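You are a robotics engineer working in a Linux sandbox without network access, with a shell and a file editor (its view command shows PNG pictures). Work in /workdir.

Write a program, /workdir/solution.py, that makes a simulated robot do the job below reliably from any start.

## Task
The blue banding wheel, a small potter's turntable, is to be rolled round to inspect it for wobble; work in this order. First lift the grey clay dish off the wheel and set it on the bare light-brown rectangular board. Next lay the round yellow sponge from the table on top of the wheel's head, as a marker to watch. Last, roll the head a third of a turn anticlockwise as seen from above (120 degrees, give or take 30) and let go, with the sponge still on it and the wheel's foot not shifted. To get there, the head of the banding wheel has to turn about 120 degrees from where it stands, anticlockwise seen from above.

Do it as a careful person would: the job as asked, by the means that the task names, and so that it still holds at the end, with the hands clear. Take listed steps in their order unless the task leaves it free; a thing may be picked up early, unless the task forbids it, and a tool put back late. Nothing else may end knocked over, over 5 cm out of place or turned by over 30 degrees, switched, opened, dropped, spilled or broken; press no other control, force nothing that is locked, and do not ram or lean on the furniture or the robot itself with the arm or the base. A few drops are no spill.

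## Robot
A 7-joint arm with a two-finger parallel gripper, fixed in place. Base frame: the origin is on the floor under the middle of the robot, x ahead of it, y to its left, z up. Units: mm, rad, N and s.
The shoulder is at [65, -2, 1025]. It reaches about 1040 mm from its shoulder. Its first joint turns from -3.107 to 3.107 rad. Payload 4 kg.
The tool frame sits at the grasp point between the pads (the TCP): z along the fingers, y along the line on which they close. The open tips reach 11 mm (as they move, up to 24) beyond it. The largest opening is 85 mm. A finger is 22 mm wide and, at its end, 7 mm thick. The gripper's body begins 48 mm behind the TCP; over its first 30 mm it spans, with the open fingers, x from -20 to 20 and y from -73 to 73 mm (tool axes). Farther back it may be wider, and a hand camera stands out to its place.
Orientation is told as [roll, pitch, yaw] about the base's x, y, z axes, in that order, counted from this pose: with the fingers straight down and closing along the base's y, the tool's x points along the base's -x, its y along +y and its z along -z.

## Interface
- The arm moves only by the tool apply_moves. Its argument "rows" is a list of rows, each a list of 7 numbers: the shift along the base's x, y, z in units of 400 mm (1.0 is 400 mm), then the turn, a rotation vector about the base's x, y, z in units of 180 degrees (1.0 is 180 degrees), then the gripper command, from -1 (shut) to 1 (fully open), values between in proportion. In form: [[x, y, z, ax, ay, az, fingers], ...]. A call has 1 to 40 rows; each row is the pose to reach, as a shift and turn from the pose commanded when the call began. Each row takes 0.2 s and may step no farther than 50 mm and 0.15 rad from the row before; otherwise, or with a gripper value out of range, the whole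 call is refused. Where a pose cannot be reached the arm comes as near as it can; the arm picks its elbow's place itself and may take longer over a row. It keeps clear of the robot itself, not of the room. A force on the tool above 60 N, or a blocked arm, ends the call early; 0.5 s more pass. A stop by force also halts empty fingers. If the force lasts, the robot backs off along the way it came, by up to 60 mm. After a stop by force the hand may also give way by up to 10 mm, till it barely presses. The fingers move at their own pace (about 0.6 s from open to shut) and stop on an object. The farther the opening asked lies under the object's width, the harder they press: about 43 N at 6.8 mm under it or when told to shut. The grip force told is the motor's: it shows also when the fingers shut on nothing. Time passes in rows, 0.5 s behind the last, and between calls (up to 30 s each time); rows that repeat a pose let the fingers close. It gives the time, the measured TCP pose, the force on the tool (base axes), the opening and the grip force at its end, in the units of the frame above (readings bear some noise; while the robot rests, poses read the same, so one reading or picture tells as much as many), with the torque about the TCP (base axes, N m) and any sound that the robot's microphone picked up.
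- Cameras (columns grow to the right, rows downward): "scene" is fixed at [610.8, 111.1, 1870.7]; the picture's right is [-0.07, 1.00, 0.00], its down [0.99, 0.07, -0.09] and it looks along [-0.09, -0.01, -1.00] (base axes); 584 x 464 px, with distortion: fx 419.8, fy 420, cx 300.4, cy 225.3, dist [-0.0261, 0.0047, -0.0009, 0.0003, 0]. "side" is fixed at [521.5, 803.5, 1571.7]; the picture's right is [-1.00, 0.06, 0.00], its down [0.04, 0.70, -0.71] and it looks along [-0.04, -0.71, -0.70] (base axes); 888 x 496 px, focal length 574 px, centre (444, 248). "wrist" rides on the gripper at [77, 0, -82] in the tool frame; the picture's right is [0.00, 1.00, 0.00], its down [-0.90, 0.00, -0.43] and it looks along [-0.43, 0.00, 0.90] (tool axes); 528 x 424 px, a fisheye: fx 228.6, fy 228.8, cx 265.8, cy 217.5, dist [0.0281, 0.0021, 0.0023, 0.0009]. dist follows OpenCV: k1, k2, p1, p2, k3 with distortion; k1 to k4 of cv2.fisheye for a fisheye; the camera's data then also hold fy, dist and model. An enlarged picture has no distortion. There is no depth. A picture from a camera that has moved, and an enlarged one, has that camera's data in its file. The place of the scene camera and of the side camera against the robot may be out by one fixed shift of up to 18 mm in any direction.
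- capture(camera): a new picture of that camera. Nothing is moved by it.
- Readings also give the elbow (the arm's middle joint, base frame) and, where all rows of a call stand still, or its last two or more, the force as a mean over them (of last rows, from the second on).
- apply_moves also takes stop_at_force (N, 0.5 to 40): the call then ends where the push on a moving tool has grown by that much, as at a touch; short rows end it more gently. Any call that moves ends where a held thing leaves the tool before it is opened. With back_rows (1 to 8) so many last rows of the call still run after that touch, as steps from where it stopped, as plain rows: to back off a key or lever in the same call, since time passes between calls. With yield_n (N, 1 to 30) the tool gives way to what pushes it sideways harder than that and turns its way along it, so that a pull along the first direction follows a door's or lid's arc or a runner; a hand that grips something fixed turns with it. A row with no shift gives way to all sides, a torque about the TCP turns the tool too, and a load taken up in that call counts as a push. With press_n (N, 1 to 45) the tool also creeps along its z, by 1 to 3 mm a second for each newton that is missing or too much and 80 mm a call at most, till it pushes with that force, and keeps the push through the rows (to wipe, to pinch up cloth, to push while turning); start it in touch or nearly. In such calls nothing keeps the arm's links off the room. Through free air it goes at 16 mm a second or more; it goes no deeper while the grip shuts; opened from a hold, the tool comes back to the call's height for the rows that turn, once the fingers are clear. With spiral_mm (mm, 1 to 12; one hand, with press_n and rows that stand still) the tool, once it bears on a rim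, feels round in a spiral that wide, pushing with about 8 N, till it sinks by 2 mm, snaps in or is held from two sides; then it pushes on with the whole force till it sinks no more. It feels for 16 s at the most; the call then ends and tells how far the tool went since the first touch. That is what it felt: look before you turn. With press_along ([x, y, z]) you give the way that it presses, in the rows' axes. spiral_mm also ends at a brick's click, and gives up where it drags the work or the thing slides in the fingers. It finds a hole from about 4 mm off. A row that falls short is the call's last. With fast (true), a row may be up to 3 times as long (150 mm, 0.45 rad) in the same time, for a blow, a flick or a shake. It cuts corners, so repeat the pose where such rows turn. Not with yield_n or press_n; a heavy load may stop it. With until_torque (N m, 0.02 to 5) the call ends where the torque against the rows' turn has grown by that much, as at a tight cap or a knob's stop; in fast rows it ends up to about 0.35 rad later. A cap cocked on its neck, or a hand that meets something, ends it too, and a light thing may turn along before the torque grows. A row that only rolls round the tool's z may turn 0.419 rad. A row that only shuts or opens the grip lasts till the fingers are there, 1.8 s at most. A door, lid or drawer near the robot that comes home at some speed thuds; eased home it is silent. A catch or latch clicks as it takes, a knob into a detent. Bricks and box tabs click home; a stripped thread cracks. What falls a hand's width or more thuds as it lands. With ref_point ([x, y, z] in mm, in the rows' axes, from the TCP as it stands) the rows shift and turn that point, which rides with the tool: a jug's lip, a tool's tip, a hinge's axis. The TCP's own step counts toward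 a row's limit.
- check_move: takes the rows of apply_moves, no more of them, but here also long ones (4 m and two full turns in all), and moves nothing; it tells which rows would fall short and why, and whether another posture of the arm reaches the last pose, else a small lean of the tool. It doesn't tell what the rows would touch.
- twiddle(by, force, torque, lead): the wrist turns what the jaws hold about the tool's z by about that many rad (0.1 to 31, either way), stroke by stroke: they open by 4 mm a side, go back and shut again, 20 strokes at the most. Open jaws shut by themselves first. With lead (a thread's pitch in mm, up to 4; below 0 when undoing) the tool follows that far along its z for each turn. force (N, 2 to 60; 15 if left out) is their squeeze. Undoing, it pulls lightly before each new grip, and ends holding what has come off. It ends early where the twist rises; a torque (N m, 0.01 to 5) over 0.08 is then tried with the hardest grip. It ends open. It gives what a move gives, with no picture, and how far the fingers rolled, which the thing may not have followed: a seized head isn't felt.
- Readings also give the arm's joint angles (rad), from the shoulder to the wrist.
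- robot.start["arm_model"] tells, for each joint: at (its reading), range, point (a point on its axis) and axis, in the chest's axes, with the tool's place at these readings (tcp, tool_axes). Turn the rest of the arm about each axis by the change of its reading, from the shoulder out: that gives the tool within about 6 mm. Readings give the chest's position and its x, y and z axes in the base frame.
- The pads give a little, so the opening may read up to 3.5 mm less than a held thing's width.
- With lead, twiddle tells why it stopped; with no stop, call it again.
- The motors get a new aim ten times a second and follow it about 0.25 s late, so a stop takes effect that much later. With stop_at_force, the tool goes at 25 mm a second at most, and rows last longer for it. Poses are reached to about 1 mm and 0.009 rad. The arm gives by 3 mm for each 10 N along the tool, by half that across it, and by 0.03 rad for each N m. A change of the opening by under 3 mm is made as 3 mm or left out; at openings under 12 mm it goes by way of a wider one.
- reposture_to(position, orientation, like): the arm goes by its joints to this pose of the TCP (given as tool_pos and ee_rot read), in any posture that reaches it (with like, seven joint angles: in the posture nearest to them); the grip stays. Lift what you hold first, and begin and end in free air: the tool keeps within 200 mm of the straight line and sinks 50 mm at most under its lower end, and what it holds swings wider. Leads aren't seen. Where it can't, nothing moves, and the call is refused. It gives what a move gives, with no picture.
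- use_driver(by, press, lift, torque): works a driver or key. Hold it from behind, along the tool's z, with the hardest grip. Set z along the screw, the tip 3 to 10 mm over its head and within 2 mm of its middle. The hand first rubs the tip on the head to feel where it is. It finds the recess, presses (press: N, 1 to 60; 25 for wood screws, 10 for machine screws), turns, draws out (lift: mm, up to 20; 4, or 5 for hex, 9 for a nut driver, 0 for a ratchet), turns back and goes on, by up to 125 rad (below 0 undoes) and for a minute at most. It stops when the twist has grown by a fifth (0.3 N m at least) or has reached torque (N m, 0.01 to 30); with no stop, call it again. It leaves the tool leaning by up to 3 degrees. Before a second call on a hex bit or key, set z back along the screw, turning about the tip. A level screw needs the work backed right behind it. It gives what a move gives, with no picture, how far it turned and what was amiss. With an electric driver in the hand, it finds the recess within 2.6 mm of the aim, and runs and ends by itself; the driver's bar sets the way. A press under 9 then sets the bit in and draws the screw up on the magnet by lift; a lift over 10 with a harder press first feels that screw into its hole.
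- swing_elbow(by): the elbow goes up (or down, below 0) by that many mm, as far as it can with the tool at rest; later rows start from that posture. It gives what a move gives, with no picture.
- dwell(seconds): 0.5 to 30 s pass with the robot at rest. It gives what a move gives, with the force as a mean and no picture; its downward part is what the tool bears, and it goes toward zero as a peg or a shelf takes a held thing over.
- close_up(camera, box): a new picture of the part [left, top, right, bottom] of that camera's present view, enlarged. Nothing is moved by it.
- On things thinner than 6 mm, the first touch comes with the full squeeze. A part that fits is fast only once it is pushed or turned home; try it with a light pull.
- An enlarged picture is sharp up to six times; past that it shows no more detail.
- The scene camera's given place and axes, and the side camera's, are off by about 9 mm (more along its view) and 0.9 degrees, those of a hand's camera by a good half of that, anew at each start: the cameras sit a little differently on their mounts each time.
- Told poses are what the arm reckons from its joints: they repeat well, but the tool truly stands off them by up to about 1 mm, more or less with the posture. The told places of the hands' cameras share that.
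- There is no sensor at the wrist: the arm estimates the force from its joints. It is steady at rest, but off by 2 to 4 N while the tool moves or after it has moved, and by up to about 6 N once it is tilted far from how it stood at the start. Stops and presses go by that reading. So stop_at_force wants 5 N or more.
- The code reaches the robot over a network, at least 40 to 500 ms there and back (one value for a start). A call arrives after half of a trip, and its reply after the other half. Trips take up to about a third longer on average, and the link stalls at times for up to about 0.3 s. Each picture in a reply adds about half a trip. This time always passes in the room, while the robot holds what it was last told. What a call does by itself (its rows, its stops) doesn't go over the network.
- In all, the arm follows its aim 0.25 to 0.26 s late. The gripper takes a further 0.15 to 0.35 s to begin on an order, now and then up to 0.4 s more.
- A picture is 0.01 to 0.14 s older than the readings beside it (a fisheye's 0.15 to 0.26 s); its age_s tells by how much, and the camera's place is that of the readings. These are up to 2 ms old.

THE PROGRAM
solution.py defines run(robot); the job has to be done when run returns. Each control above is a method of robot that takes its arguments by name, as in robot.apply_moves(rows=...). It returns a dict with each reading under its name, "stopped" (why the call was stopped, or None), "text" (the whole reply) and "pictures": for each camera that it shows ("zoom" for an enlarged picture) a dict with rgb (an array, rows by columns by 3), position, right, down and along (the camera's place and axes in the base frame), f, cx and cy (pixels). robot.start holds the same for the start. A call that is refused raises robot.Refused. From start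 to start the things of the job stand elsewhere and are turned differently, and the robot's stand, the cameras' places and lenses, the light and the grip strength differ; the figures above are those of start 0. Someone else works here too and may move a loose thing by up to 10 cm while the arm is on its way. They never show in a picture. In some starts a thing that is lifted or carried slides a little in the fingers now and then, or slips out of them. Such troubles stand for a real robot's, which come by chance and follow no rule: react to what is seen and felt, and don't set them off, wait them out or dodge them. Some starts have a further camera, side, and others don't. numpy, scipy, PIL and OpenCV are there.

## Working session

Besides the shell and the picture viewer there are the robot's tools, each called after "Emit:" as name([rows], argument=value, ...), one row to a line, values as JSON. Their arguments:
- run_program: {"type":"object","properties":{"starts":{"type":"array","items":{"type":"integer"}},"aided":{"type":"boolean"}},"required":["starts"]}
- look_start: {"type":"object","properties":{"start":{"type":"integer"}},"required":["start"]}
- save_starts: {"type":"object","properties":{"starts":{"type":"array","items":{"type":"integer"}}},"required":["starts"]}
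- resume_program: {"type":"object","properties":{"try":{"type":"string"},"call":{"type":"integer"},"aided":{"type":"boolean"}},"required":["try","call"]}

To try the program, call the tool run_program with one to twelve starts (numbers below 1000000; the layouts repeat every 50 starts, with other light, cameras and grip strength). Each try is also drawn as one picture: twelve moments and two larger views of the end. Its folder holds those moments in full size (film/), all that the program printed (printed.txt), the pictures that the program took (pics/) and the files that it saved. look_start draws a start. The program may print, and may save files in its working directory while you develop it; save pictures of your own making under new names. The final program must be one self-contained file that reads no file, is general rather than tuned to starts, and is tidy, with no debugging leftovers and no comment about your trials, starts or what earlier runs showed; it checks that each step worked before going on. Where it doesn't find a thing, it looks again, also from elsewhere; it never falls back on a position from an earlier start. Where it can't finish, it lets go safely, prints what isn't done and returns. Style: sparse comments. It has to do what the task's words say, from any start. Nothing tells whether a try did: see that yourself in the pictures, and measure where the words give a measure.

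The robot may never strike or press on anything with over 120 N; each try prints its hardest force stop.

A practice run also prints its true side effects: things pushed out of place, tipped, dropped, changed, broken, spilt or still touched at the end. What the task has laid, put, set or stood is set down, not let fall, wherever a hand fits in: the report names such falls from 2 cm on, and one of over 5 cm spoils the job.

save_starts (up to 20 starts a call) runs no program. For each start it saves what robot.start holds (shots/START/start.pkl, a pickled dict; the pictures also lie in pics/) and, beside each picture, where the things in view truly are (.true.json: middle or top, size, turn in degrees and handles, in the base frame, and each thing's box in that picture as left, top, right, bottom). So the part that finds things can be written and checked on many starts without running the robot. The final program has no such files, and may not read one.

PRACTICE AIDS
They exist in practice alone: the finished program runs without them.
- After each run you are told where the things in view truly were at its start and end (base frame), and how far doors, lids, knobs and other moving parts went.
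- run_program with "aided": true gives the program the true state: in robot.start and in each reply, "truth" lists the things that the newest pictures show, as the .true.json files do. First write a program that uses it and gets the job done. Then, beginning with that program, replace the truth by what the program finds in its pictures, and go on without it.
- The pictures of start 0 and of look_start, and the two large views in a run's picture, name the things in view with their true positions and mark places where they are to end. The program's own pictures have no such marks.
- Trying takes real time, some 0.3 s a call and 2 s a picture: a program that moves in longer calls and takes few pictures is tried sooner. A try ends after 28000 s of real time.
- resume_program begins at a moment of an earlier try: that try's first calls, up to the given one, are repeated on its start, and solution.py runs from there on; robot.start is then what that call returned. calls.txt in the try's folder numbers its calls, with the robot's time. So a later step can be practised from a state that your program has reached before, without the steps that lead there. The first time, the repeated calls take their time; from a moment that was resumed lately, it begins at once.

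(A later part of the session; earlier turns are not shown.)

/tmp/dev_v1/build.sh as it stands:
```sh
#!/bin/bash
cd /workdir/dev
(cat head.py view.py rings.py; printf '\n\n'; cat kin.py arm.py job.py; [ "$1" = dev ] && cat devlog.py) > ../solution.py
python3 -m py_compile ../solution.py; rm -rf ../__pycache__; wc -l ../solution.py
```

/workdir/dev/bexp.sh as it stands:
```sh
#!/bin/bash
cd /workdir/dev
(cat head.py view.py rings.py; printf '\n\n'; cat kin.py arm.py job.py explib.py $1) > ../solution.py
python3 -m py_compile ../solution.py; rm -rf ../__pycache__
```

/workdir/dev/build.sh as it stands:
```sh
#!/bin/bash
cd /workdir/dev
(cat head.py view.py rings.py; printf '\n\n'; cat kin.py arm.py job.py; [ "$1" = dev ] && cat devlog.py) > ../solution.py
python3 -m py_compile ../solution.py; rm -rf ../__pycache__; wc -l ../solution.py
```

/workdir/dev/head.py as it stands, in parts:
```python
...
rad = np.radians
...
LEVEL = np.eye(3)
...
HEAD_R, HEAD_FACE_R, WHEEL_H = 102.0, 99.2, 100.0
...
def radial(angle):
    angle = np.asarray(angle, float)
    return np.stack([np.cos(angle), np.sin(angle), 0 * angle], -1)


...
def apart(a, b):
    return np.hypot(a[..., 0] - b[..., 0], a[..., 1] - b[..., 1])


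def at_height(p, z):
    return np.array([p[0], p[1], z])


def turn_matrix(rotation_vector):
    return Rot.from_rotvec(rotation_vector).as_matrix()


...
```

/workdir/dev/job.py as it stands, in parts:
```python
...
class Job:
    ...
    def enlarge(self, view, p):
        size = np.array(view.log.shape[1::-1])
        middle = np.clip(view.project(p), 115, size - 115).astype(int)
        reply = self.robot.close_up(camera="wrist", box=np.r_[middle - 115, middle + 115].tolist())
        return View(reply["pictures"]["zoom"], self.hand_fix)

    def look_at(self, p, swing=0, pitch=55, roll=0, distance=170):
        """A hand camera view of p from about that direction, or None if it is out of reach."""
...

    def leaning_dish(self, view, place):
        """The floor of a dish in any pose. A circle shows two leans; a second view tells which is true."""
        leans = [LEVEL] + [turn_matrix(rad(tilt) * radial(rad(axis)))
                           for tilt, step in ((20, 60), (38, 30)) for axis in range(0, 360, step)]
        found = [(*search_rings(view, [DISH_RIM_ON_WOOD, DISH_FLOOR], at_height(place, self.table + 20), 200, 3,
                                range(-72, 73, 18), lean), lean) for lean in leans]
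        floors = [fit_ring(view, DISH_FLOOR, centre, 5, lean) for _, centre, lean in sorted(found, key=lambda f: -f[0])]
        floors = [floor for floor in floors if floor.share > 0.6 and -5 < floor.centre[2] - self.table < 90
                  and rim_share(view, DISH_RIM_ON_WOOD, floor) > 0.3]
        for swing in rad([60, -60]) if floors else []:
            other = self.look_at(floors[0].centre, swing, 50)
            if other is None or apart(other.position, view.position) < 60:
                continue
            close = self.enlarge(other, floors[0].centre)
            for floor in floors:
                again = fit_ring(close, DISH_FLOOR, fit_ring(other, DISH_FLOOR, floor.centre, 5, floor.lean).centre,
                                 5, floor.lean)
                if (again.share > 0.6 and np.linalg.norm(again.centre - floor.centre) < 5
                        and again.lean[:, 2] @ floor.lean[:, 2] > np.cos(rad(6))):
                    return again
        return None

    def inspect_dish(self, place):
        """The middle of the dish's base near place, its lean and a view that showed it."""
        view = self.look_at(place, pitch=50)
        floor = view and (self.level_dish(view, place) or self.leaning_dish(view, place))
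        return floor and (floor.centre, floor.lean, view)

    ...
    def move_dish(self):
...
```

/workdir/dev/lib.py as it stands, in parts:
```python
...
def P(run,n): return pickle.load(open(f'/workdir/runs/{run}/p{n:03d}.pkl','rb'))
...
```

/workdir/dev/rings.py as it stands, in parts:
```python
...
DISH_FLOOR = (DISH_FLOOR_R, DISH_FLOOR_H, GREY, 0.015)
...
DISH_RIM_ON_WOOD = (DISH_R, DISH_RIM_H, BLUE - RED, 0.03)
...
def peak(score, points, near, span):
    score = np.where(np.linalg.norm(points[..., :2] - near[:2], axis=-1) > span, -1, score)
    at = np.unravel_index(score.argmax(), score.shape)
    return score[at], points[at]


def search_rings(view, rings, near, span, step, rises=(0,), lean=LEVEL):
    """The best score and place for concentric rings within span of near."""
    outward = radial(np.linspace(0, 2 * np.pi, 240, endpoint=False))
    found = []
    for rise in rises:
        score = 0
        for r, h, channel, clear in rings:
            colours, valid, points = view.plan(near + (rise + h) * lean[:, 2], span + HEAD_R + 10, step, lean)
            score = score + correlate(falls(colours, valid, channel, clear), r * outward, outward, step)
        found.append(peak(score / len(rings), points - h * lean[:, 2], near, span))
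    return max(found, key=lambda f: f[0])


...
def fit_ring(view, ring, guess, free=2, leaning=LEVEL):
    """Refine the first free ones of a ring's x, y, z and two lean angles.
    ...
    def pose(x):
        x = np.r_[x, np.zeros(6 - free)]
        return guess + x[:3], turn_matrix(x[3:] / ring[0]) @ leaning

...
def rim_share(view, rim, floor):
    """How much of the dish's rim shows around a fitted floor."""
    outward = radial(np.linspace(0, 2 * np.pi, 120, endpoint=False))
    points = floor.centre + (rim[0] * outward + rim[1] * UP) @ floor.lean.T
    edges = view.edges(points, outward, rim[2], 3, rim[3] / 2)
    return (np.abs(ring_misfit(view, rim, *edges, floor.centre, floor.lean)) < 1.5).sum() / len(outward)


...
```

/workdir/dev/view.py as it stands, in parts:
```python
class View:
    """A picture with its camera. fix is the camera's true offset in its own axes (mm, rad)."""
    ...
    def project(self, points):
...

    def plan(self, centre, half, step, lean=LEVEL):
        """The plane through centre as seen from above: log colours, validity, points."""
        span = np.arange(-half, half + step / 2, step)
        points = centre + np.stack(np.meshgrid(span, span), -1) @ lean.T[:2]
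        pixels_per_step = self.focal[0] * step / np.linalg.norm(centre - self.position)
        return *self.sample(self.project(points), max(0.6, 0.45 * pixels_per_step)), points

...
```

```bash
cd /workdir/dev && cat lib.py e4.py devlog.py explib.py t16.py && ls ../runs ../runs/011_start13 ../runs/013_start13 ../runs/013_start13/pics && cat ../runs/013_start13/log.txt | head -40
```

```text
import pickle, numpy as np
exec(''.join(open('/workdir/dev/'+f).read()+'\n\n' for f in ('head.py','view.py','rings.py','kin.py','arm.py','job.py')))
def P(run,n): return pickle.load(open(f'/workdir/runs/{run}/p{n:03d}.pkl','rb'))
def refix(run, place, pairs=((4,5),(7,8),(10,11),(13,14))):
    sights=[]; place=np.array(place,float)
    for a,b in pairs:
        view,close=View(P(run,a)),View(P(run,b))
        _,place=search_rings(view,[HEAD_SIDE,HEAD_FACE],place,130,2,range(-25,26,5))
        place=fit_ring(view,HEAD_FACE,place,3).centre
        sights.append((close,HEAD_FACE,fit_ring(close,HEAD_FACE,place,3).edges))
        _,dish=search_rings(view,[DISH_RIM_ON_HEAD,DISH_FLOOR],place,60,1)
        r=fit_ring(close,DISH_FLOOR,dish,3)
        if r.share>0.6: sights.append((close,DISH_FLOOR,r.edges))
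    return calibrate(sights,place)
def run(robot):
    print(list(robot.start['pictures']))
    job = Job(robot); job.fixed_cameras = ['scene', 'side']
    job.wheel = np.array([729.93, 315.76, 878.64]); job.hand_fix = np.array([-1.7835362996941477, -4.2385684637512036, 5.25895545767364, 0.005029796158020924, -0.013326175481975976, 0.0045310563293634015])
    job.move_dish()


# ---- development log (not part of the final program)
_run = run
def _short(x):
    if isinstance(x, View): return 'View'
    if isinstance(x, Ring): return _short((x.share, x.centre, np.degrees(Rot.from_matrix(x.lean).as_rotvec()[:2])))
    if isinstance(x, (tuple, list)): return '(' + ', '.join(_short(i) for i in x[:6]) + ')'
    if isinstance(x, np.ndarray): return str(np.round(x, 2).tolist()) if x.size <= 7 else f'arr{x.shape}'
    if isinstance(x, (float, np.floating)): return f'{x:.2f}'
    return str(x)[:30]
def run(robot):
    import traceback, pickle
    log = open('log.txt', 'w')
    def say(*a): print(*a, file=log, flush=True)
    def trace(f, name):
        def g(*a, **k):
            r = f(*a, **k); say('   ', name, '->', _short(r)); return r
        return g
    for n in ('search_rings', 'fit_ring', 'rim_share', 'search_board', 'search_sponge', 'calibrate'):
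        globals()[n] = trace(globals()[n], n)
    for n in ('measure_wheel', 'inspect_dish', 'pick_dish', 'lift_dish', 'dish_route', 'set_dish_down', 'sponge_in', 'pick_sponge', 'lay_sponge', 'roll_head', 'wheel_in'):
        setattr(Job, n, trace(getattr(Job, n), '** ' + n))
    class Proxy:
        start, Refused, count = robot.start, robot.Refused, 0
        def __getattr__(self, name):
            def call(**k):
                try: r = getattr(robot, name)(**k)
                except robot.Refused as e:
                    say('REFUSED', name, e); print('REFUSED', name, str(e)[:150]); raise
                Proxy.count += 1
                if name in ('capture', 'close_up'):
                    say(Proxy.count, name, k); pickle.dump(list(r['pictures'].values())[0], open(f'p{Proxy.count:03d}.pkl', 'wb'))
                    for t in r.get('truth', []):
                        if any(w in t['name'] for w in ('dish', 'board', 'sponge', 'wheel')): say('       T', t['name'], t.get('centre', t.get('top')), t.get('tilt', t.get('now', '')))
                else:
                    say(Proxy.count, name, len(k.get('rows', [])), {a: b for a, b in k.items() if a not in ('rows', 'like', 'position', 'orientation')}, 't', r['t'], r['tool_pos'], r['ee_rot'], 'F', r['ft_force'], 'gap', r['finger_gap'], r['finger_force'], 'q', np.round(r['joint angles'], 2).tolist(), r['stopped'] or '', [a for a in r if 'reach' in a] or '', r.get('sound') or '')
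                    if r['stopped'] and 'stop_at_force' not in k: print('STOP', Proxy.count, r['stopped'][:100])
                return r
            return call
    try: _run(Proxy())
    except Exception:
        traceback.print_exc()
    print('calls', Proxy.count)


np.set_printoptions(precision=1, suppress=True)
def T(reply, name):
    for t in reply.get('truth', []):
        if t['name'] == name: return t
def see(robot, tag='', cam='wrist'):
    r = robot.capture(camera=cam); d = T(r, 'clay dish'); h = T(r, 'head of the banding wheel')
    print(tag, 'dish', d and d['centre'], d and d.get('tilt'), 'head', h and h.get('now'))
    return r
def st(arm, tag=''):
    l = arm.last; print(tag, 't', l['t'], l['tool_pos'], l['ee_rot'], 'F', l['ft_force'], 'Tq', l['ft_torque'], 'gap', l['finger_gap'], l['finger_force'], (l['stopped'] or '')[:40])
from lib import *
import time
np.set_printoptions(precision=1,suppress=True)
fix13=np.array([-1.7835362996941477, -4.2385684637512036, 5.25895545767364, 0.005029796158020924, -0.013326175481975976, 0.0045310563293634015])
def lv(L): return np.degrees(Rot.from_matrix(L).as_rotvec()[:2])
def rim_share(view,ring,centre,lean):
    outward = radial(np.linspace(0, 2 * np.pi, 120, endpoint=False))
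    pts=centre + (ring[0] * outward + ring[1] * UP) @ lean.T
    e=view.edges(pts,outward,ring[2],3,ring[3]/2)
    return (np.abs(ring_misfit(view,ring,*e,centre,lean))<1.5).sum()/120 if len(e[0]) else 0
leans=[LEVEL]+[turn_matrix(rad(t)*radial(a)) for t,n in((20,6),(38,12)) for a in np.arange(n)*2*np.pi/n]
cases=[('011_start13',0,[560,330,785]),('011_start13',2,[520,300,785]),('011_start13',4,[600,370,785]),('008_start13',34,[900,-400,785]),('008_start13',49,[900,-450,785])]
for run,n,near in cases:
    view=View(P(run,n),fix13); near=np.array(near,float)
    t=time.time(); out=[]
    for L in leans:
        lift=60*np.sqrt(1-L[2,2]**2)
        sc,c=search_rings(view,[DISH_RIM_ON_WOOD,DISH_FLOOR],at_height(near,780+lift),150,2.5,range(-60,61,12),L)
        out.append((sc,c,L))
    out.sort(key=lambda o:-o[0])
    print(run,n,'%.1fs'%(time.time()-t))
    for sc,c,L in out[:4]:
        f=fit_ring(view,DISH_FLOOR,c,5,L)
        print('   ',round(sc,2),c,lv(L),'->',round(f.share,2),f.centre,lv(f.lean),round(rim_share(view,DISH_RIM_ON_WOOD,f.centre,f.lean),2))
../runs:
002_start0
003_start0
004_start0
005_start1
005_start10
005_start11
005_start12
005_start2
005_start3
005_start4
005_start5
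005_start6
005_start7
005_start8
005_start9
006_start0
007_start13
007_start14
007_start15
007_start16
007_start17
007_start18
007_start19
008_start13
008_start18
008_start50
008_start51
008_start52
008_start53
008_start54
008_start55
008_start56
008_start57
008_start58
008_start59
009_start50
010_start13
011_start13
012_start53
013_start13

../runs/011_start13:
calls.txt
film
film.png
p000.pkl
p001.pkl
p002.pkl
p003.pkl
p004.pkl
p005.pkl
pics
printed.txt
solution.py

../runs/013_start13:
calls.txt
film
film.png
log.txt
p001.pkl
p003.pkl
p004.pkl
p005.pkl
p007.pkl
p008.pkl
p009.pkl
p011.pkl
p012.pkl
p013.pkl
p015.pkl
p016.pkl
p017.pkl
pics
printed.txt
solution.py

../runs/013_start13/pics:
044_scene.json
044_scene.png
047_wrist.json
047_wrist.png
048_scene.json
048_scene.png
049_side.json
049_side.png
051_scene.json
051_scene.png
052_side.json
052_side.png
053_wrist.json
053_wrist.png
056_scene.json
056_scene.png
057_side.json
057_side.png
058_wrist.json
058_wrist.png
060_scene.json
060_scene.png
061_side.json
061_side.png
062_wrist.json
062_wrist.png
1 capture {'camera': 'scene'}
       T clay dish [562.0, 337.0, 819.0] 32
       T spare board [362.0, 204.0, 783.0] 0
       T round sponge [781.0, -120.0, 798.0] 
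       T banding wheel [728.0, 315.0, 880.0] 
       T head of the banding wheel [728.0, 315.0, 871.0] -1.2
       T banding wheel [728.0, 315.0, 811.0] 0
    search_board -> (0.73, [379.0, 198.4, 785.64], 0.17)
2 reposture_to 0 {} t 101.8 [630.8, 268.7, 1008.4] [-0.004, 0.695, -2.705] F [-1.4, 2.5, 0.9] gap 84.8 0.1 q [0.45, 0.4, 0.02, 1.72, -0.04, 0.32, 0.04]   
3 capture {'camera': 'wrist'}
       T clay dish [562.0, 337.0, 819.0] 32
       T spare board [362.0, 204.0, 783.0] 0
       T round sponge [781.0, -120.0, 798.0] 
       T banding wheel [728.0, 315.0, 880.0] 
       T head of the banding wheel [728.0, 315.0, 871.0] -1.2
       T banding wheel [728.0, 315.0, 811.0] 0
    search_rings -> (0.21, [767.93, 383.76, 878.64])
    fit_ring -> (0.35, [766.98, 378.1, 883.9], [0.0, 0.0])
    search_rings -> (0.28, [549.93, 339.76, 778.64])
    fit_ring -> (0.47, [550.11, 337.79, 784.94], [0.0, 0.0])
    search_rings -> (0.39, [777.93, 336.76, 744.64])
    search_rings -> (0.30, [543.93, 345.51, 752.0])
    search_rings -> (0.31, [596.48, 175.47, 872.64])
    search_rings -> (0.30, [595.41, 195.7, 882.04])
    search_rings -> (0.30, [591.93, 195.58, 880.69])
    search_rings -> (0.36, [567.69, 338.17, 762.58])
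    search_rings -> (0.37, [733.67, 317.8, 857.66])
    search_rings -> (0.29, [912.93, 324.33, 851.02])
    search_rings -> (0.33, [793.47, 279.03, 817.5])
    search_rings -> (0.33, [801.12, 297.18, 834.58])
    search_rings -> (0.34, [821.54, 327.76, 818.44])
    search_rings -> (0.35, [815.75, 363.67, 813.23])
    search_rings -> (0.31, [788.29, 383.09, 821.65])
    search_rings -> (0.33, [747.93, 376.64, 842.45])
    search_rings -> (0.33, [722.8, 363.09, 855.2])
    search_rings -> (0.33, [562.0, 340.65, 766.66])
    search_rings -> (0.32, [727.42, 318.76, 865.2])
    search_rings -> (0.38, [729.49, 315.72, 866.85])
    search_rings -> (0.29, [913.22, 310.48, 866.66])
    fit_ring -> (1.00, [773.26, 335.42, 756.79], [0.01, 0.62])
```

View /workdir/runs/013_start13/pics/047_wrist.png

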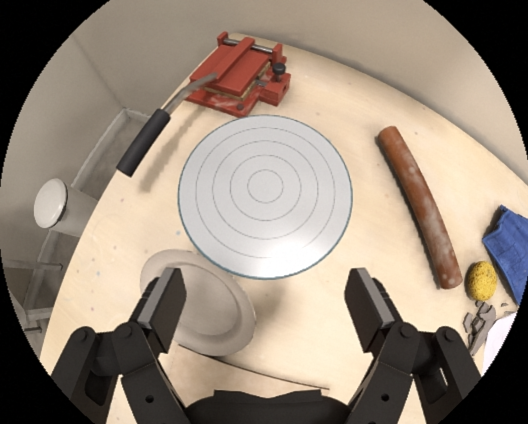

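View /workdir/runs/013_start13/pics/048_scene.png

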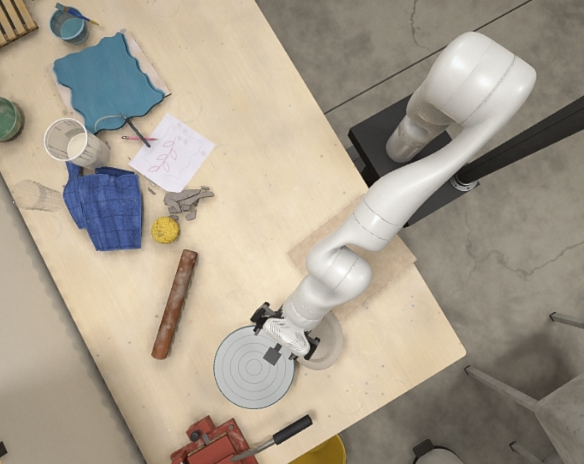

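```bash
cd /workdir/dev && python3 - <<'E'
import re
s=open('rings.py').read()
s=s.replace('''def search_rings(view, rings, near, span, step, rises=(0,), lean=LEVEL):
    """The best score and place for concentric rings within span of near."""''','''def search_rings(view, rings, near, span, step, rises=(0,), lean=LEVEL, band=np.inf):
    """The best score and place for concentric rings within span of near and within band of its height."""''')
s=s.replace('''        found.append(peak(score / len(rings), points - h * lean[:, 2], near, span))
''','''        centres = points - h * lean[:, 2]
        found.append(peak(score / len(rings) * (np.abs(centres[..., 2] - near[2]) < band), centres, near, span))
''')
open('rings.py','w').write(s)
s=open('view.py').read()
s=s.replace('''    def plan(self, centre''','''    def blank(self, centre, radius):
        """Paint a level disc over with its own colour."""
        outline = self.project(centre + radius * radial(rad(np.arange(0, 360, 5))))
        disc = np.zeros(self.log.shape[:2], np.uint8)
        if (outline > -1e4).all() and cv2.fillConvexPoly(disc, np.int32(outline), 1).any():
            self.log[disc > 0] = np.median(self.log[disc > 0], 0)

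    def plan(self, centre''')
open('view.py','w').write(s)
E
cat > t16.py <<'E'
from lib import *
import time
np.set_printoptions(precision=1,suppress=True)
fix13=np.array([-1.7835362996941477, -4.2385684637512036, 5.25895545767364, 0.005029796158020924, -0.013326175481975976, 0.0045310563293634015])
def lv(L): return np.degrees(Rot.from_matrix(L).as_rotvec()[:2])
wheel=np.array([729.93, 315.76, 878.64]); table=778.64
cases=[('011_start13',0,[560,330,785]),('011_start13',2,[520,300,785]),('011_start13',4,[600,370,785]),('013_start13',3,wheel),('008_start13',34,[900,-400,785]),('008_start13',49,[900,-450,785])]
for run,n,near in cases:
    view=View(P(run,n),fix13); near=np.array(near,float)
    view.blank(wheel,HEAD_FACE_R-4)
    t=time.time(); out=[]
    for tilt, step in ((0,360),(18, 60), (36, 30)):
      for axis in range(0,360,step):
        L=turn_matrix(rad(tilt) * radial(rad(axis)))
        s=np.sin(rad(tilt))
        reach=int(200*s)
        sc,c=search_rings(view,[DISH_RIM_ON_WOOD,DISH_FLOOR],at_height(near,table+4+50*s),200,3,range(-reach,reach+1,16),L,12)
        out.append((sc,c,L))
    out.sort(key=lambda o:-o[0])
    print(run,n,'%.1fs'%(time.time()-t))
    for i,(sc,c,L) in enumerate(out):
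        f=fit_ring(view,DISH_FLOOR,c,5,L)
        if i<3 or f.share>0.6: print('   ',round(sc,2),c,lv(L),'->',round(f.share,2),f.centre,lv(f.lean),round(rim_share(view,DISH_RIM_ON_WOOD,f),2))
E
python3 t16.py
```

```text
011_start13 0 9.8s
    0.5 [575.  337.6 803.7] [18.  0.] -> 0.82 [572.4 337.1 807.6] [21.2 -5.4] 0.49
    0.47 [570.2 336.  813.3] [ -0. -36.] -> 0.82 [570.5 338.8 807. ] [  0.8 -32.4] 0.54
    0.46 [577.7 340.6 791.1] [  9.  -15.6] -> 0.82 [572.4 337.2 807.5] [21.1 -4.9] 0.5
    0.44 [575.  332.9 808. ] [36.  0.] -> 0.83 [572.4 337.2 807.4] [21. -6.] 0.51
    0.44 [584.2 341.9 796.4] [ 9.  15.6] -> 0.83 [572.5 337.1 808. ] [20.6 -4.5] 0.5
    0.44 [573.1 336.4 805.1] [31.2 18. ] -> 0.84 [572.9 337.1 808.7] [19.9 -1.6] 0.35
    0.43 [569.8 334.4 812.2] [ 31.2 -18. ] -> 0.83 [572.4 337.1 807.6] [21.3 -4.7] 0.47
    0.41 [573.8 339.7 803.6] [ -9.  -15.6] -> 0.82 [570.4 338.8 807.1] [  1.4 -32.4] 0.54
    0.4 [570.8 335.  810.8] [-18.  -31.2] -> 0.82 [570.3 338.7 807.3] [  1.6 -32. ] 0.53
    0.38 [577.9 341.1 801.4] [ 18.  -31.2] -> 0.82 [570.5 338.8 807. ] [ -0.8 -32.2] 0.53
    0.37 [584.  351.  782.6] [0. 0.] -> 0.78 [574.5 338.8 802.6] [17.5 -7.5] 0.52
    0.33 [577.9 341.9 794.3] [-9.  15.6] -> 0.73 [576.7 340.3 801.5] [11.  -3.7] 0.29
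    0.29 [584.  350.9 794.5] [-18.   0.] -> 0.71 [581.1 345.2 793.2] [ 2.1 -7. ] 0.22
011_start13 2 6.4s
    0.63 [568.4 339.  801.5] [ -0. -36.] -> 0.96 [569.9 339.2 806.6] [  0.6 -32.1] 0.43
    0.55 [572.3 339.  807.4] [ 0. 36.] -> 0.98 [574.7 339.3 806.8] [-1.5 29.4] 0.37
    0.51 [573.6 336.2 792.1] [ 9.  15.6] -> 0.98 [574.7 339.3 806.7] [-2.1 29.4] 0.35
    0.5 [570.3 339.1 788.1] [  9.  -15.6] -> 0.95 [570.  339.2 806.5] [ -0.2 -32. ] 0.44
    0.49 [573.4 340.4 796.5] [-9.  15.6] -> 0.98 [574.7 339.3 806.7] [-0.8 29.4] 0.38
    0.45 [568.1 342.8 800.8] [-18.  -31.2] -> 0.96 [570.  339.2 806.6] [  1.6 -32.1] 0.45
    0.42 [570.6 340.5 792.1] [ -9.  -15.6] -> 0.95 [570.  339.2 806.7] [  1.3 -32.1] 0.44
    0.42 [574.8 335.5 804. ] [18.  31.2] -> 0.98 [574.7 339.1 806.7] [-1.6 29.3] 0.29
    0.41 [569.6 335.6 801.3] [-18.   31.2] -> 0.97 [574.7 339.3 806.7] [-0.2 29.4] 0.38
    0.37 [569.5 339.1 811.6] [ 18.  -31.2] -> 0.95 [570.  339.2 806.6] [ -1.  -32.1] 0.44
011_start13 4 6.4s
    0.48 [571.7 340.  805.1] [ -0. -36.] -> 0.81 [570.6 338.1 806.8] [ -0.4 -33.4] 0.48
    0.47 [575.4 340.3 799.2] [ -9.  -15.6] -> 0.82 [573.3 338.4 807.4] [-3.8 -0.8] 0.47
    0.45 [582.8 336.6 800.7] [ 9.  15.6] -> 0.82 [573.1 338.4 807.7] [-4.  -0.9] 0.45
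    0.44 [572.4 337.9 805.1] [  9.  -15.6] -> 0.82 [573.3 338.4 807.5] [-3.8 -0.7] 0.45
    0.43 [574.4 337.5 801.5] [-18.  -31.2] -> 0.81 [570.6 338.  806.8] [  1.4 -33.5] 0.48
    0.41 [585.5 341.6 793.1] [-9.  15.6] -> 0.82 [573.1 338.5 807.6] [-4.  -0.9] 0.47
    0.39 [576.  335.6 806.9] [18.  0.] -> 0.82 [573.5 338.2 807.4] [-2.1 -0.3] 0.43
    0.39 [582.  343.  782.6] [0. 0.] -> 0.73 [574.6 337.7 802.6] [-2.2 -4.8] 0.52
    0.37 [570.5 338.1 815.2] [ 18.  -31.2] -> 0.81 [570.5 338.1 806.9] [ -1.6 -33.2] 0.48
    0.37 [582.  343.2 793.1] [-18.   0.] -> 0.82 [573.2 338.4 807.5] [-3.8 -1. ] 0.46
    0.3 [586.5 333.6 801.1] [18.  31.2] -> 0.71 [577.6 337.8 808.8] [-1.8 10.8] 0.15
    0.3 [581.  342.  808.2] [-18.   31.2] -> 0.68 [577.9 338.4 808. ] [-3. 11.] 0.13
    0.3 [573.  336.9 816.8] [-31.2 -18. ] -> 0.77 [571.5 339.5 809.7] [-11.   -3.4] 0.32
    0.27 [579.  347.9 802.1] [-36.   0.] -> 0.67 [579.2 342.8 799.5] [-15.9   3. ] 0.19
013_start13 3 6.0s
    0.34 [569.7 339.8 808.1] [ -0. -36.] -> 0.72 [570.1 339.7 808.2] [  0.1 -33. ] 0.26
    0.33 [802.9 475.9 820.4] [-18.   31.2] -> 0.28 [811.9 495.9 800.4] [-9.5 21.2] 0.08
    0.3 [576.8 335.2 801.3] [-18.  -31.2] -> 0.54 [572.2 338.7 785.2] [ -7.1 -18.9] 0.24
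008_start13 34 6.0s
    0.43 [ 867.  -280.   782.6] [0. 0.] -> 0.47 [ 853.5 -273.3  802.6] [-4.5 -2.7] 0.13
    0.39 [ 777.  -374.1  806.8] [-36.   0.] -> 0.31 [ 773.7 -368.9  826.8] [-36.4  19.5] 0.05
    0.39 [ 780.  -382.   795.4] [-18.   0.] -> 0.32 [ 775.6 -373.4  815.4] [-38.   12.1] 0.14
008_start13 49 6.2s
    0.4 [ 912.  -462.   782.6] [0. 0.] -> 0.83 [ 910.6 -462.1  783.9] [1.1 1.5] 0.04
    0.36 [ 784.2 -398.8  791.9] [-9.  15.6] -> 0.42 [ 773.  -392.7  809.3] [-27.1   3.4] 0.12
    0.36 [ 777.  -392.8  799.5] [-18.   0.] -> 0.45 [ 772.5 -392.6  810.6] [-27.1   4.8] 0.1
```

```bash
cd /workdir/dev && python3 - <<'E'
s=open('job.py').read()
a=s.index("    def leaning_dish(self"); b=s.index("    def inspect_dish(self")
s=s[:a]+'''    def leaning_floors(self, view, place):
        """The poses in which a dish with an edge on the table near place would look as in this view."""
        view.blank(self.wheel, HEAD_FACE_R - 4)
        for tilt, step in ((0, 360), (18, 60), (36, 30)):
            slope = np.sin(rad(tilt))
            near, rises = at_height(place, self.table + 4 + 50 * slope), np.arange(-200 * slope, 200 * slope + 1, 16)
            for lean in turn_matrix(rad(tilt) * radial(rad(np.arange(0, 360, step)))):
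                _, centre = search_rings(view, [DISH_RIM_ON_WOOD, DISH_FLOOR], near, 200, 3, rises, lean, 12)
                floor = fit_ring(view, DISH_FLOOR, centre, 5, lean)
                if floor.share > 0.6 and rim_share(view, DISH_RIM_ON_WOOD, floor) > 0.2:
                    yield floor

    def leaning_dish(self, view, place):
        """The floor of a dish in any pose. A circle shows two leans; a second view tells which is true."""
        floors = sorted(self.leaning_floors(view, place), key=lambda floor: -floor.share)
        for swing in rad([60, -60]) if floors else []:
            other = self.look_at(floors[0].centre, swing, 50)
            if other is None or apart(other.position, view.position) < 60:
                continue
            close = self.enlarge(other, floors[0].centre)
            for floor in floors:
                rough = fit_ring(other, DISH_FLOOR, floor.centre, 5, floor.lean)
                fine = fit_ring(close, DISH_FLOOR, rough.centre, 5, rough.lean)
                if (fine.share > 0.6 and np.linalg.norm(fine.centre - floor.centre) < 5
                        and fine.lean[:, 2] @ floor.lean[:, 2] > np.cos(rad(6))):
                    return fine
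        return None

'''+s[b:]
open('job.py','w').write(s)
E
cat > e4.py <<'E'
def run(robot):
    job = Job(robot); job.fixed_cameras = ['scene', 'side']
    job.wheel = np.array([729.93, 315.76, 878.64]); job.hand_fix = np.array([-1.7835362996941477, -4.2385684637512036, 5.25895545767364, 0.005029796158020924, -0.013326175481975976, 0.0045310563293634015])
    job.move_dish()
E
cat e4.py devlog.py > /tmp/e.py; ./bexp.sh /tmp/e.py; grep -n "^3[01] " ../runs/008_start13/calls.txt | cut -c1-200
```

```text
30:30 84.9 s apply_moves
31:31 87.1 s apply_moves
```

Emit:
resume_program(try="008_start13", call=31, aided=true)

```text
start 13: the program ran to its end; ended at 183 s after 29 calls; force stops 0; side effects: none; picture: runs/014_start13/film.png
truly, at the start (base frame, mm): clay dish middle [728.0, 315.0, 892.0], turned -90.0 degrees; spare board middle [370.0, 206.0, 783.0], turned 5.0 degrees; round sponge middle [781.0, -120.0, 798.0]; banding wheel top [728.0, 315.0, 880.0], turned -90.0 degrees; head of the banding wheel middle [728.0, 315.0, 871.0], turned to -0.0 degrees (shut 0.0, open 360.0)
truly, at the end (base frame, mm): clay dish middle [361.0, 202.0, 799.0], turned -81.0 degrees; spare board middle [361.0, 204.0, 783.0], turned 8.0 degrees; round sponge middle [781.0, -120.0, 798.0]; banding wheel top [728.0, 315.0, 880.0], turned -91.0 degrees; head of the banding wheel middle [728.0, 315.0, 871.0], turned to -1.5 degrees (shut 0.0, open 360.0)
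truly, parts that move: head of the banding wheel turns from 0 (shut) to 360 (open) degrees: -0 at the start, -1.5 to -0 on the way, -1.5 at the end; lever of the tile press turns from 0 (shut) to 88 (open) degrees: -0 at the start, -0 to -0 on the way, -0 at the end; lifting knob of the tile press slides from 0 (shut) to 10 (open) mm: -0 at the start, -0 to -0 on the way, -0 at the end
calls 29
```

View /workdir/runs/014_start13/film.png

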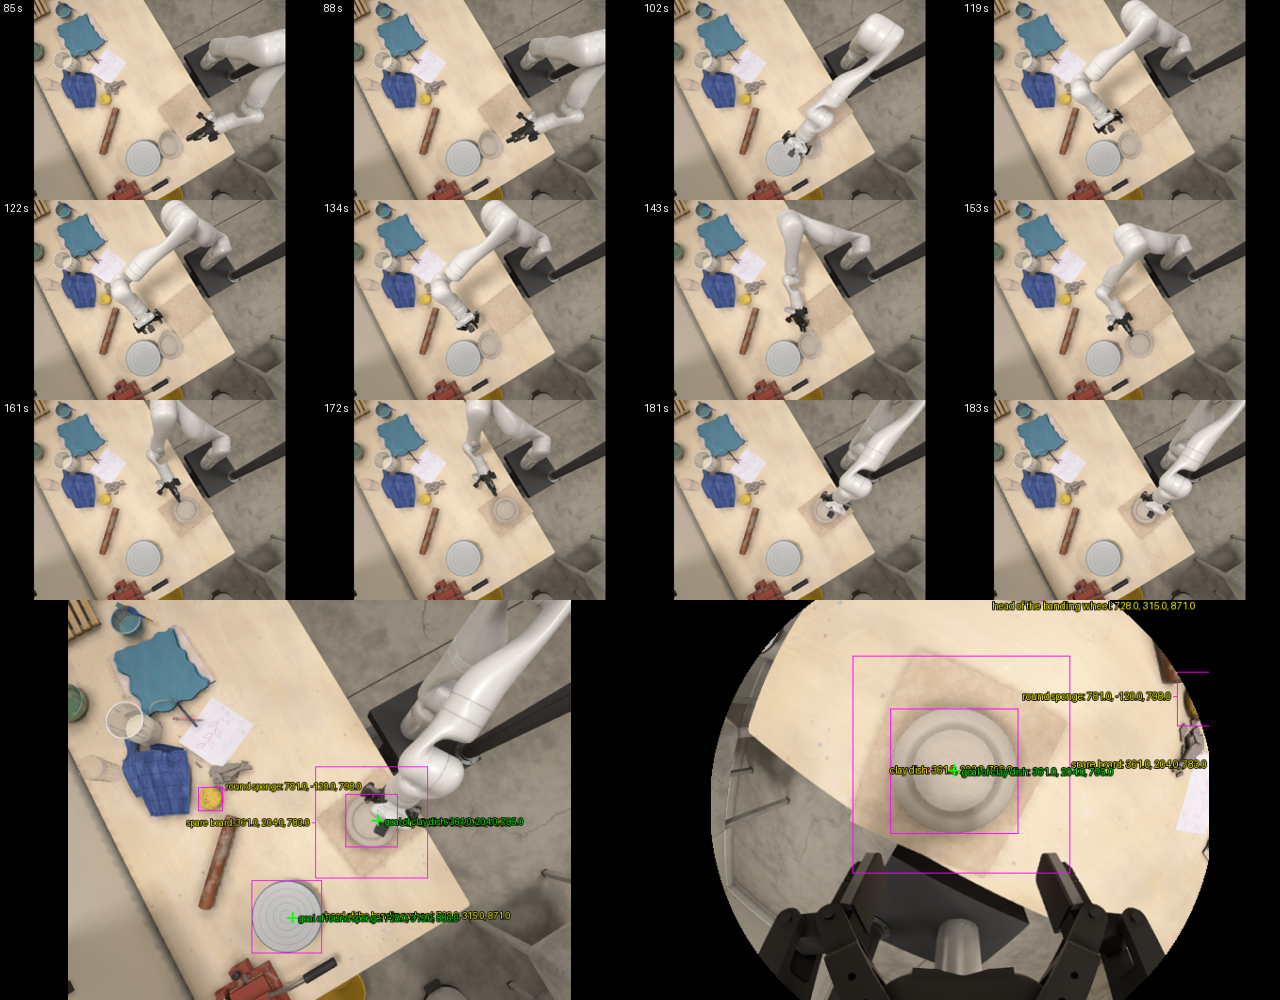

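```bash
cd /workdir/runs/014_start13 && grep -v "search_rings\|fit_ring\|  T \|rim_share" log.txt | cut -c1-230
```

```text
1 capture {'camera': 'scene'}
    search_board -> (0.73, [379.0, 198.4, 785.64], 0.17)
2 reposture_to 0 {} t 101.7 [630.9, 269.6, 1008.6] [0.0, 0.695, -2.698] F [-1.9, 0.1, -0.1] gap 84.8 0.1 q [0.44, 0.4, 0.0, 1.72, -0.02, 0.32, 0.02]   
3 capture {'camera': 'wrist'}
4 reposture_to 0 {} t 118.8 [580.4, 181.2, 998.9] [0.005, 0.698, -1.503] F [1.9, -0.8, 3.1] gap 84.8 0.2 q [-0.3, 0.68, -0.48, 1.36, -0.44, 1.18, 1.73]   
5 capture {'camera': 'wrist'}
6 close_up {'camera': 'wrist', 'box': [147, 54, 377, 284]}
    ** inspect_dish -> ([570.38, 338.99, 808.0], arr(3, 3), View)
    search_board -> (0.23, [527.0, 178.4, 785.64], 2.51)
7 capture {'camera': 'scene'}
    search_board -> (0.75, [383.0, 198.4, 785.64], 0.14)
    ** dish_route -> (1.57, 1.57, (([520.14, 267.54, 889.87], arr(3, 3)), ([451.57, 193.58, 889.87], arr(3, 3)), ([383.0, 119.63, 889.87], arr(3, 3))))
8 apply_moves 3 {} t 133.9 [580.3, 181.4, 999.1] [0.005, 0.698, -1.503] F [1.8, -0.7, 2.6] gap 17.6 0.1 q [-0.3, 0.68, -0.48, 1.36, -0.44, 1.18, 1.73]   
9 reposture_to 0 {} t 137.5 [537.7, 192.8, 998.4] [-1.045, 0.565, 3.131] F [0.6, 1.8, 4.0] gap 17.6 0.0 q [-0.57, 0.62, -0.54, 1.97, -1.24, 0.87, 1.44]   
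10 apply_moves 5 {} t 139.6 [536.6, 193.9, 871.9] [-1.044, 0.574, 3.134] F [0.2, 0.1, 2.5] gap 17.6 0.1 q [-0.55, 0.93, -0.53, 2.02, -1.4, 0.72, 1.88]   
11 capture {'camera': 'wrist'}
12 apply_moves 6 {'stop_at_force': 9} t 143.5 [548.1, 223.5, 843.9] [-1.047, 0.566, 3.135] F [-1.3, 0.4, 3.8] gap 17.6 0.0 q [-0.48, 1.02, -0.55, 1.98, -1.5, 0.67, 1.96]   
13 apply_moves 5 {'stop_at_force': 9} t 145.8 [553.9, 245.2, 831.9] [-1.042, 0.573, 3.136] F [-1.2, 0.3, 3.8] gap 17.6 0.1 q [-0.44, 1.06, -0.56, 1.96, -1.57, 0.64, 2.03]   
14 apply_moves 5 {'stop_at_force': 9} t 148.1 [554.7, 259.3, 831.0] [-1.044, 0.565, 3.129] F [0.6, 1.3, 0.9] gap 17.9 0.5 q [-0.41, 1.06, -0.57, 1.97, -1.63, 0.62, 2.05]   
15 apply_moves 3 {} t 150.3 [554.9, 260.3, 833.6] [-1.056, 0.554, 3.119] F [-0.7, 3.5, 4.3] gap 5.6 38.9 q [-0.41, 1.06, -0.57, 1.96, -1.62, 0.62, 2.03]   
    ** pick_dish -> True
16 apply_moves 7 {} t 152.9 [520.1, 266.0, 888.4] [-1.019, 0.014, -3.134] F [0.6, 2.2, -2.6] gap 4.8 37.4 q [-0.14, 0.81, -0.22, 1.81, -1.16, 0.97, 0.92]   
    ** lift_dish -> True
17 apply_moves 6 {} t 155.3 [451.0, 193.7, 889.2] [-1.035, -0.005, -3.14] F [0.1, 2.1, 0.6] gap 4.8 38.1 q [-0.32, 0.74, -0.2, 2.02, -1.11, 1.03, 1.09]   
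18 apply_moves 6 {} t 157.7 [383.5, 119.8, 890.2] [-1.029, 0.003, -3.142] F [0.8, 0.6, 0.4] gap 4.8 38.0 q [-0.52, 0.69, -0.12, 2.17, -0.98, 1.1, 1.25]   
19 capture {'camera': 'wrist'}
    search_board -> (0.60, [375.0, 198.4, 785.64], 0.21)
20 apply_moves 4 {} t 161.3 [375.1, 115.4, 843.6] [-1.032, 0.003, 3.142] F [-0.7, -0.6, 0.8] gap 4.8 37.4 q [-0.54, 0.82, -0.12, 2.19, -1.01, 1.02, 1.39]   
21 apply_moves 12 {'stop_at_force': 14} t 164.8 [375.4, 115.4, 817.8] [-1.063, 0.009, 3.142] F [-1.3, -1.0, 10.4] gap 5.6 38.4 q [-0.56, 0.92, -0.13, 2.17, -1.03, 1.0, 1.46]   
    ** set_dish_down -> True
22 apply_moves 3 {} t 167.7 [375.6, 115.2, 818.2] [-1.086, 0.026, -3.14] F [-0.6, 0.3, 4.6] gap 17.9 0.0 q [-0.58, 0.94, -0.14, 2.17, -1.03, 1.0, 1.5]  ['out of reach, approached as far as the arm can'] 
23 apply_moves 2 {} t 169.2 [374.5, 103.9, 814.6] [-1.086, 0.026, -3.14] F [-0.1, 0.4, 1.8] gap 17.9 0.1 q [-0.6, 0.95, -0.13, 2.15, -1.0, 1.02, 1.49]   
24 apply_moves 7 {} t 171.5 [374.5, 67.8, 833.6] [-1.084, 0.026, -3.14] F [-0.6, 0.8, 0.4] gap 17.9 0.0 q [-0.65, 0.9, -0.08, 2.1, -0.9, 1.12, 1.43]   
25 apply_moves 7 {} t 174.0 [374.6, 68.9, 998.3] [-1.082, 0.026, -3.14] F [-0.4, 1.8, 3.7] gap 17.9 0.0 q [-0.65, 0.48, -0.09, 2.05, -0.83, 1.43, 1.06]   
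26 apply_moves 3 {} t 176.5 [374.6, 68.9, 998.0] [-1.086, 0.026, -3.14] F [-0.6, 1.8, 3.7] gap 85.2 0.0 q [-0.65, 0.48, -0.09, 2.05, -0.83, 1.43, 1.06]   
27 reposture_to 0 {} t 181.0 [343.3, 179.5, 998.6] [-0.001, 0.171, -2.572] F [-1.2, -0.7, -0.6] gap 85.2 0.2 q [0.39, 0.01, -0.17, 2.03, -0.0, 0.93, 0.01]   
28 capture {'camera': 'wrist'}
29 close_up {'camera': 'wrist', 'box': [142, 66, 372, 296]}
    ** inspect_dish -> ([363.01, 203.8, 785.64], arr(3, 3), View)
    search_board -> (0.73, [367.0, 206.4, 785.64], 0.14)
```

```bash
cd /workdir/dev && ./build.sh dev
```

```text
933 ../solution.py
```

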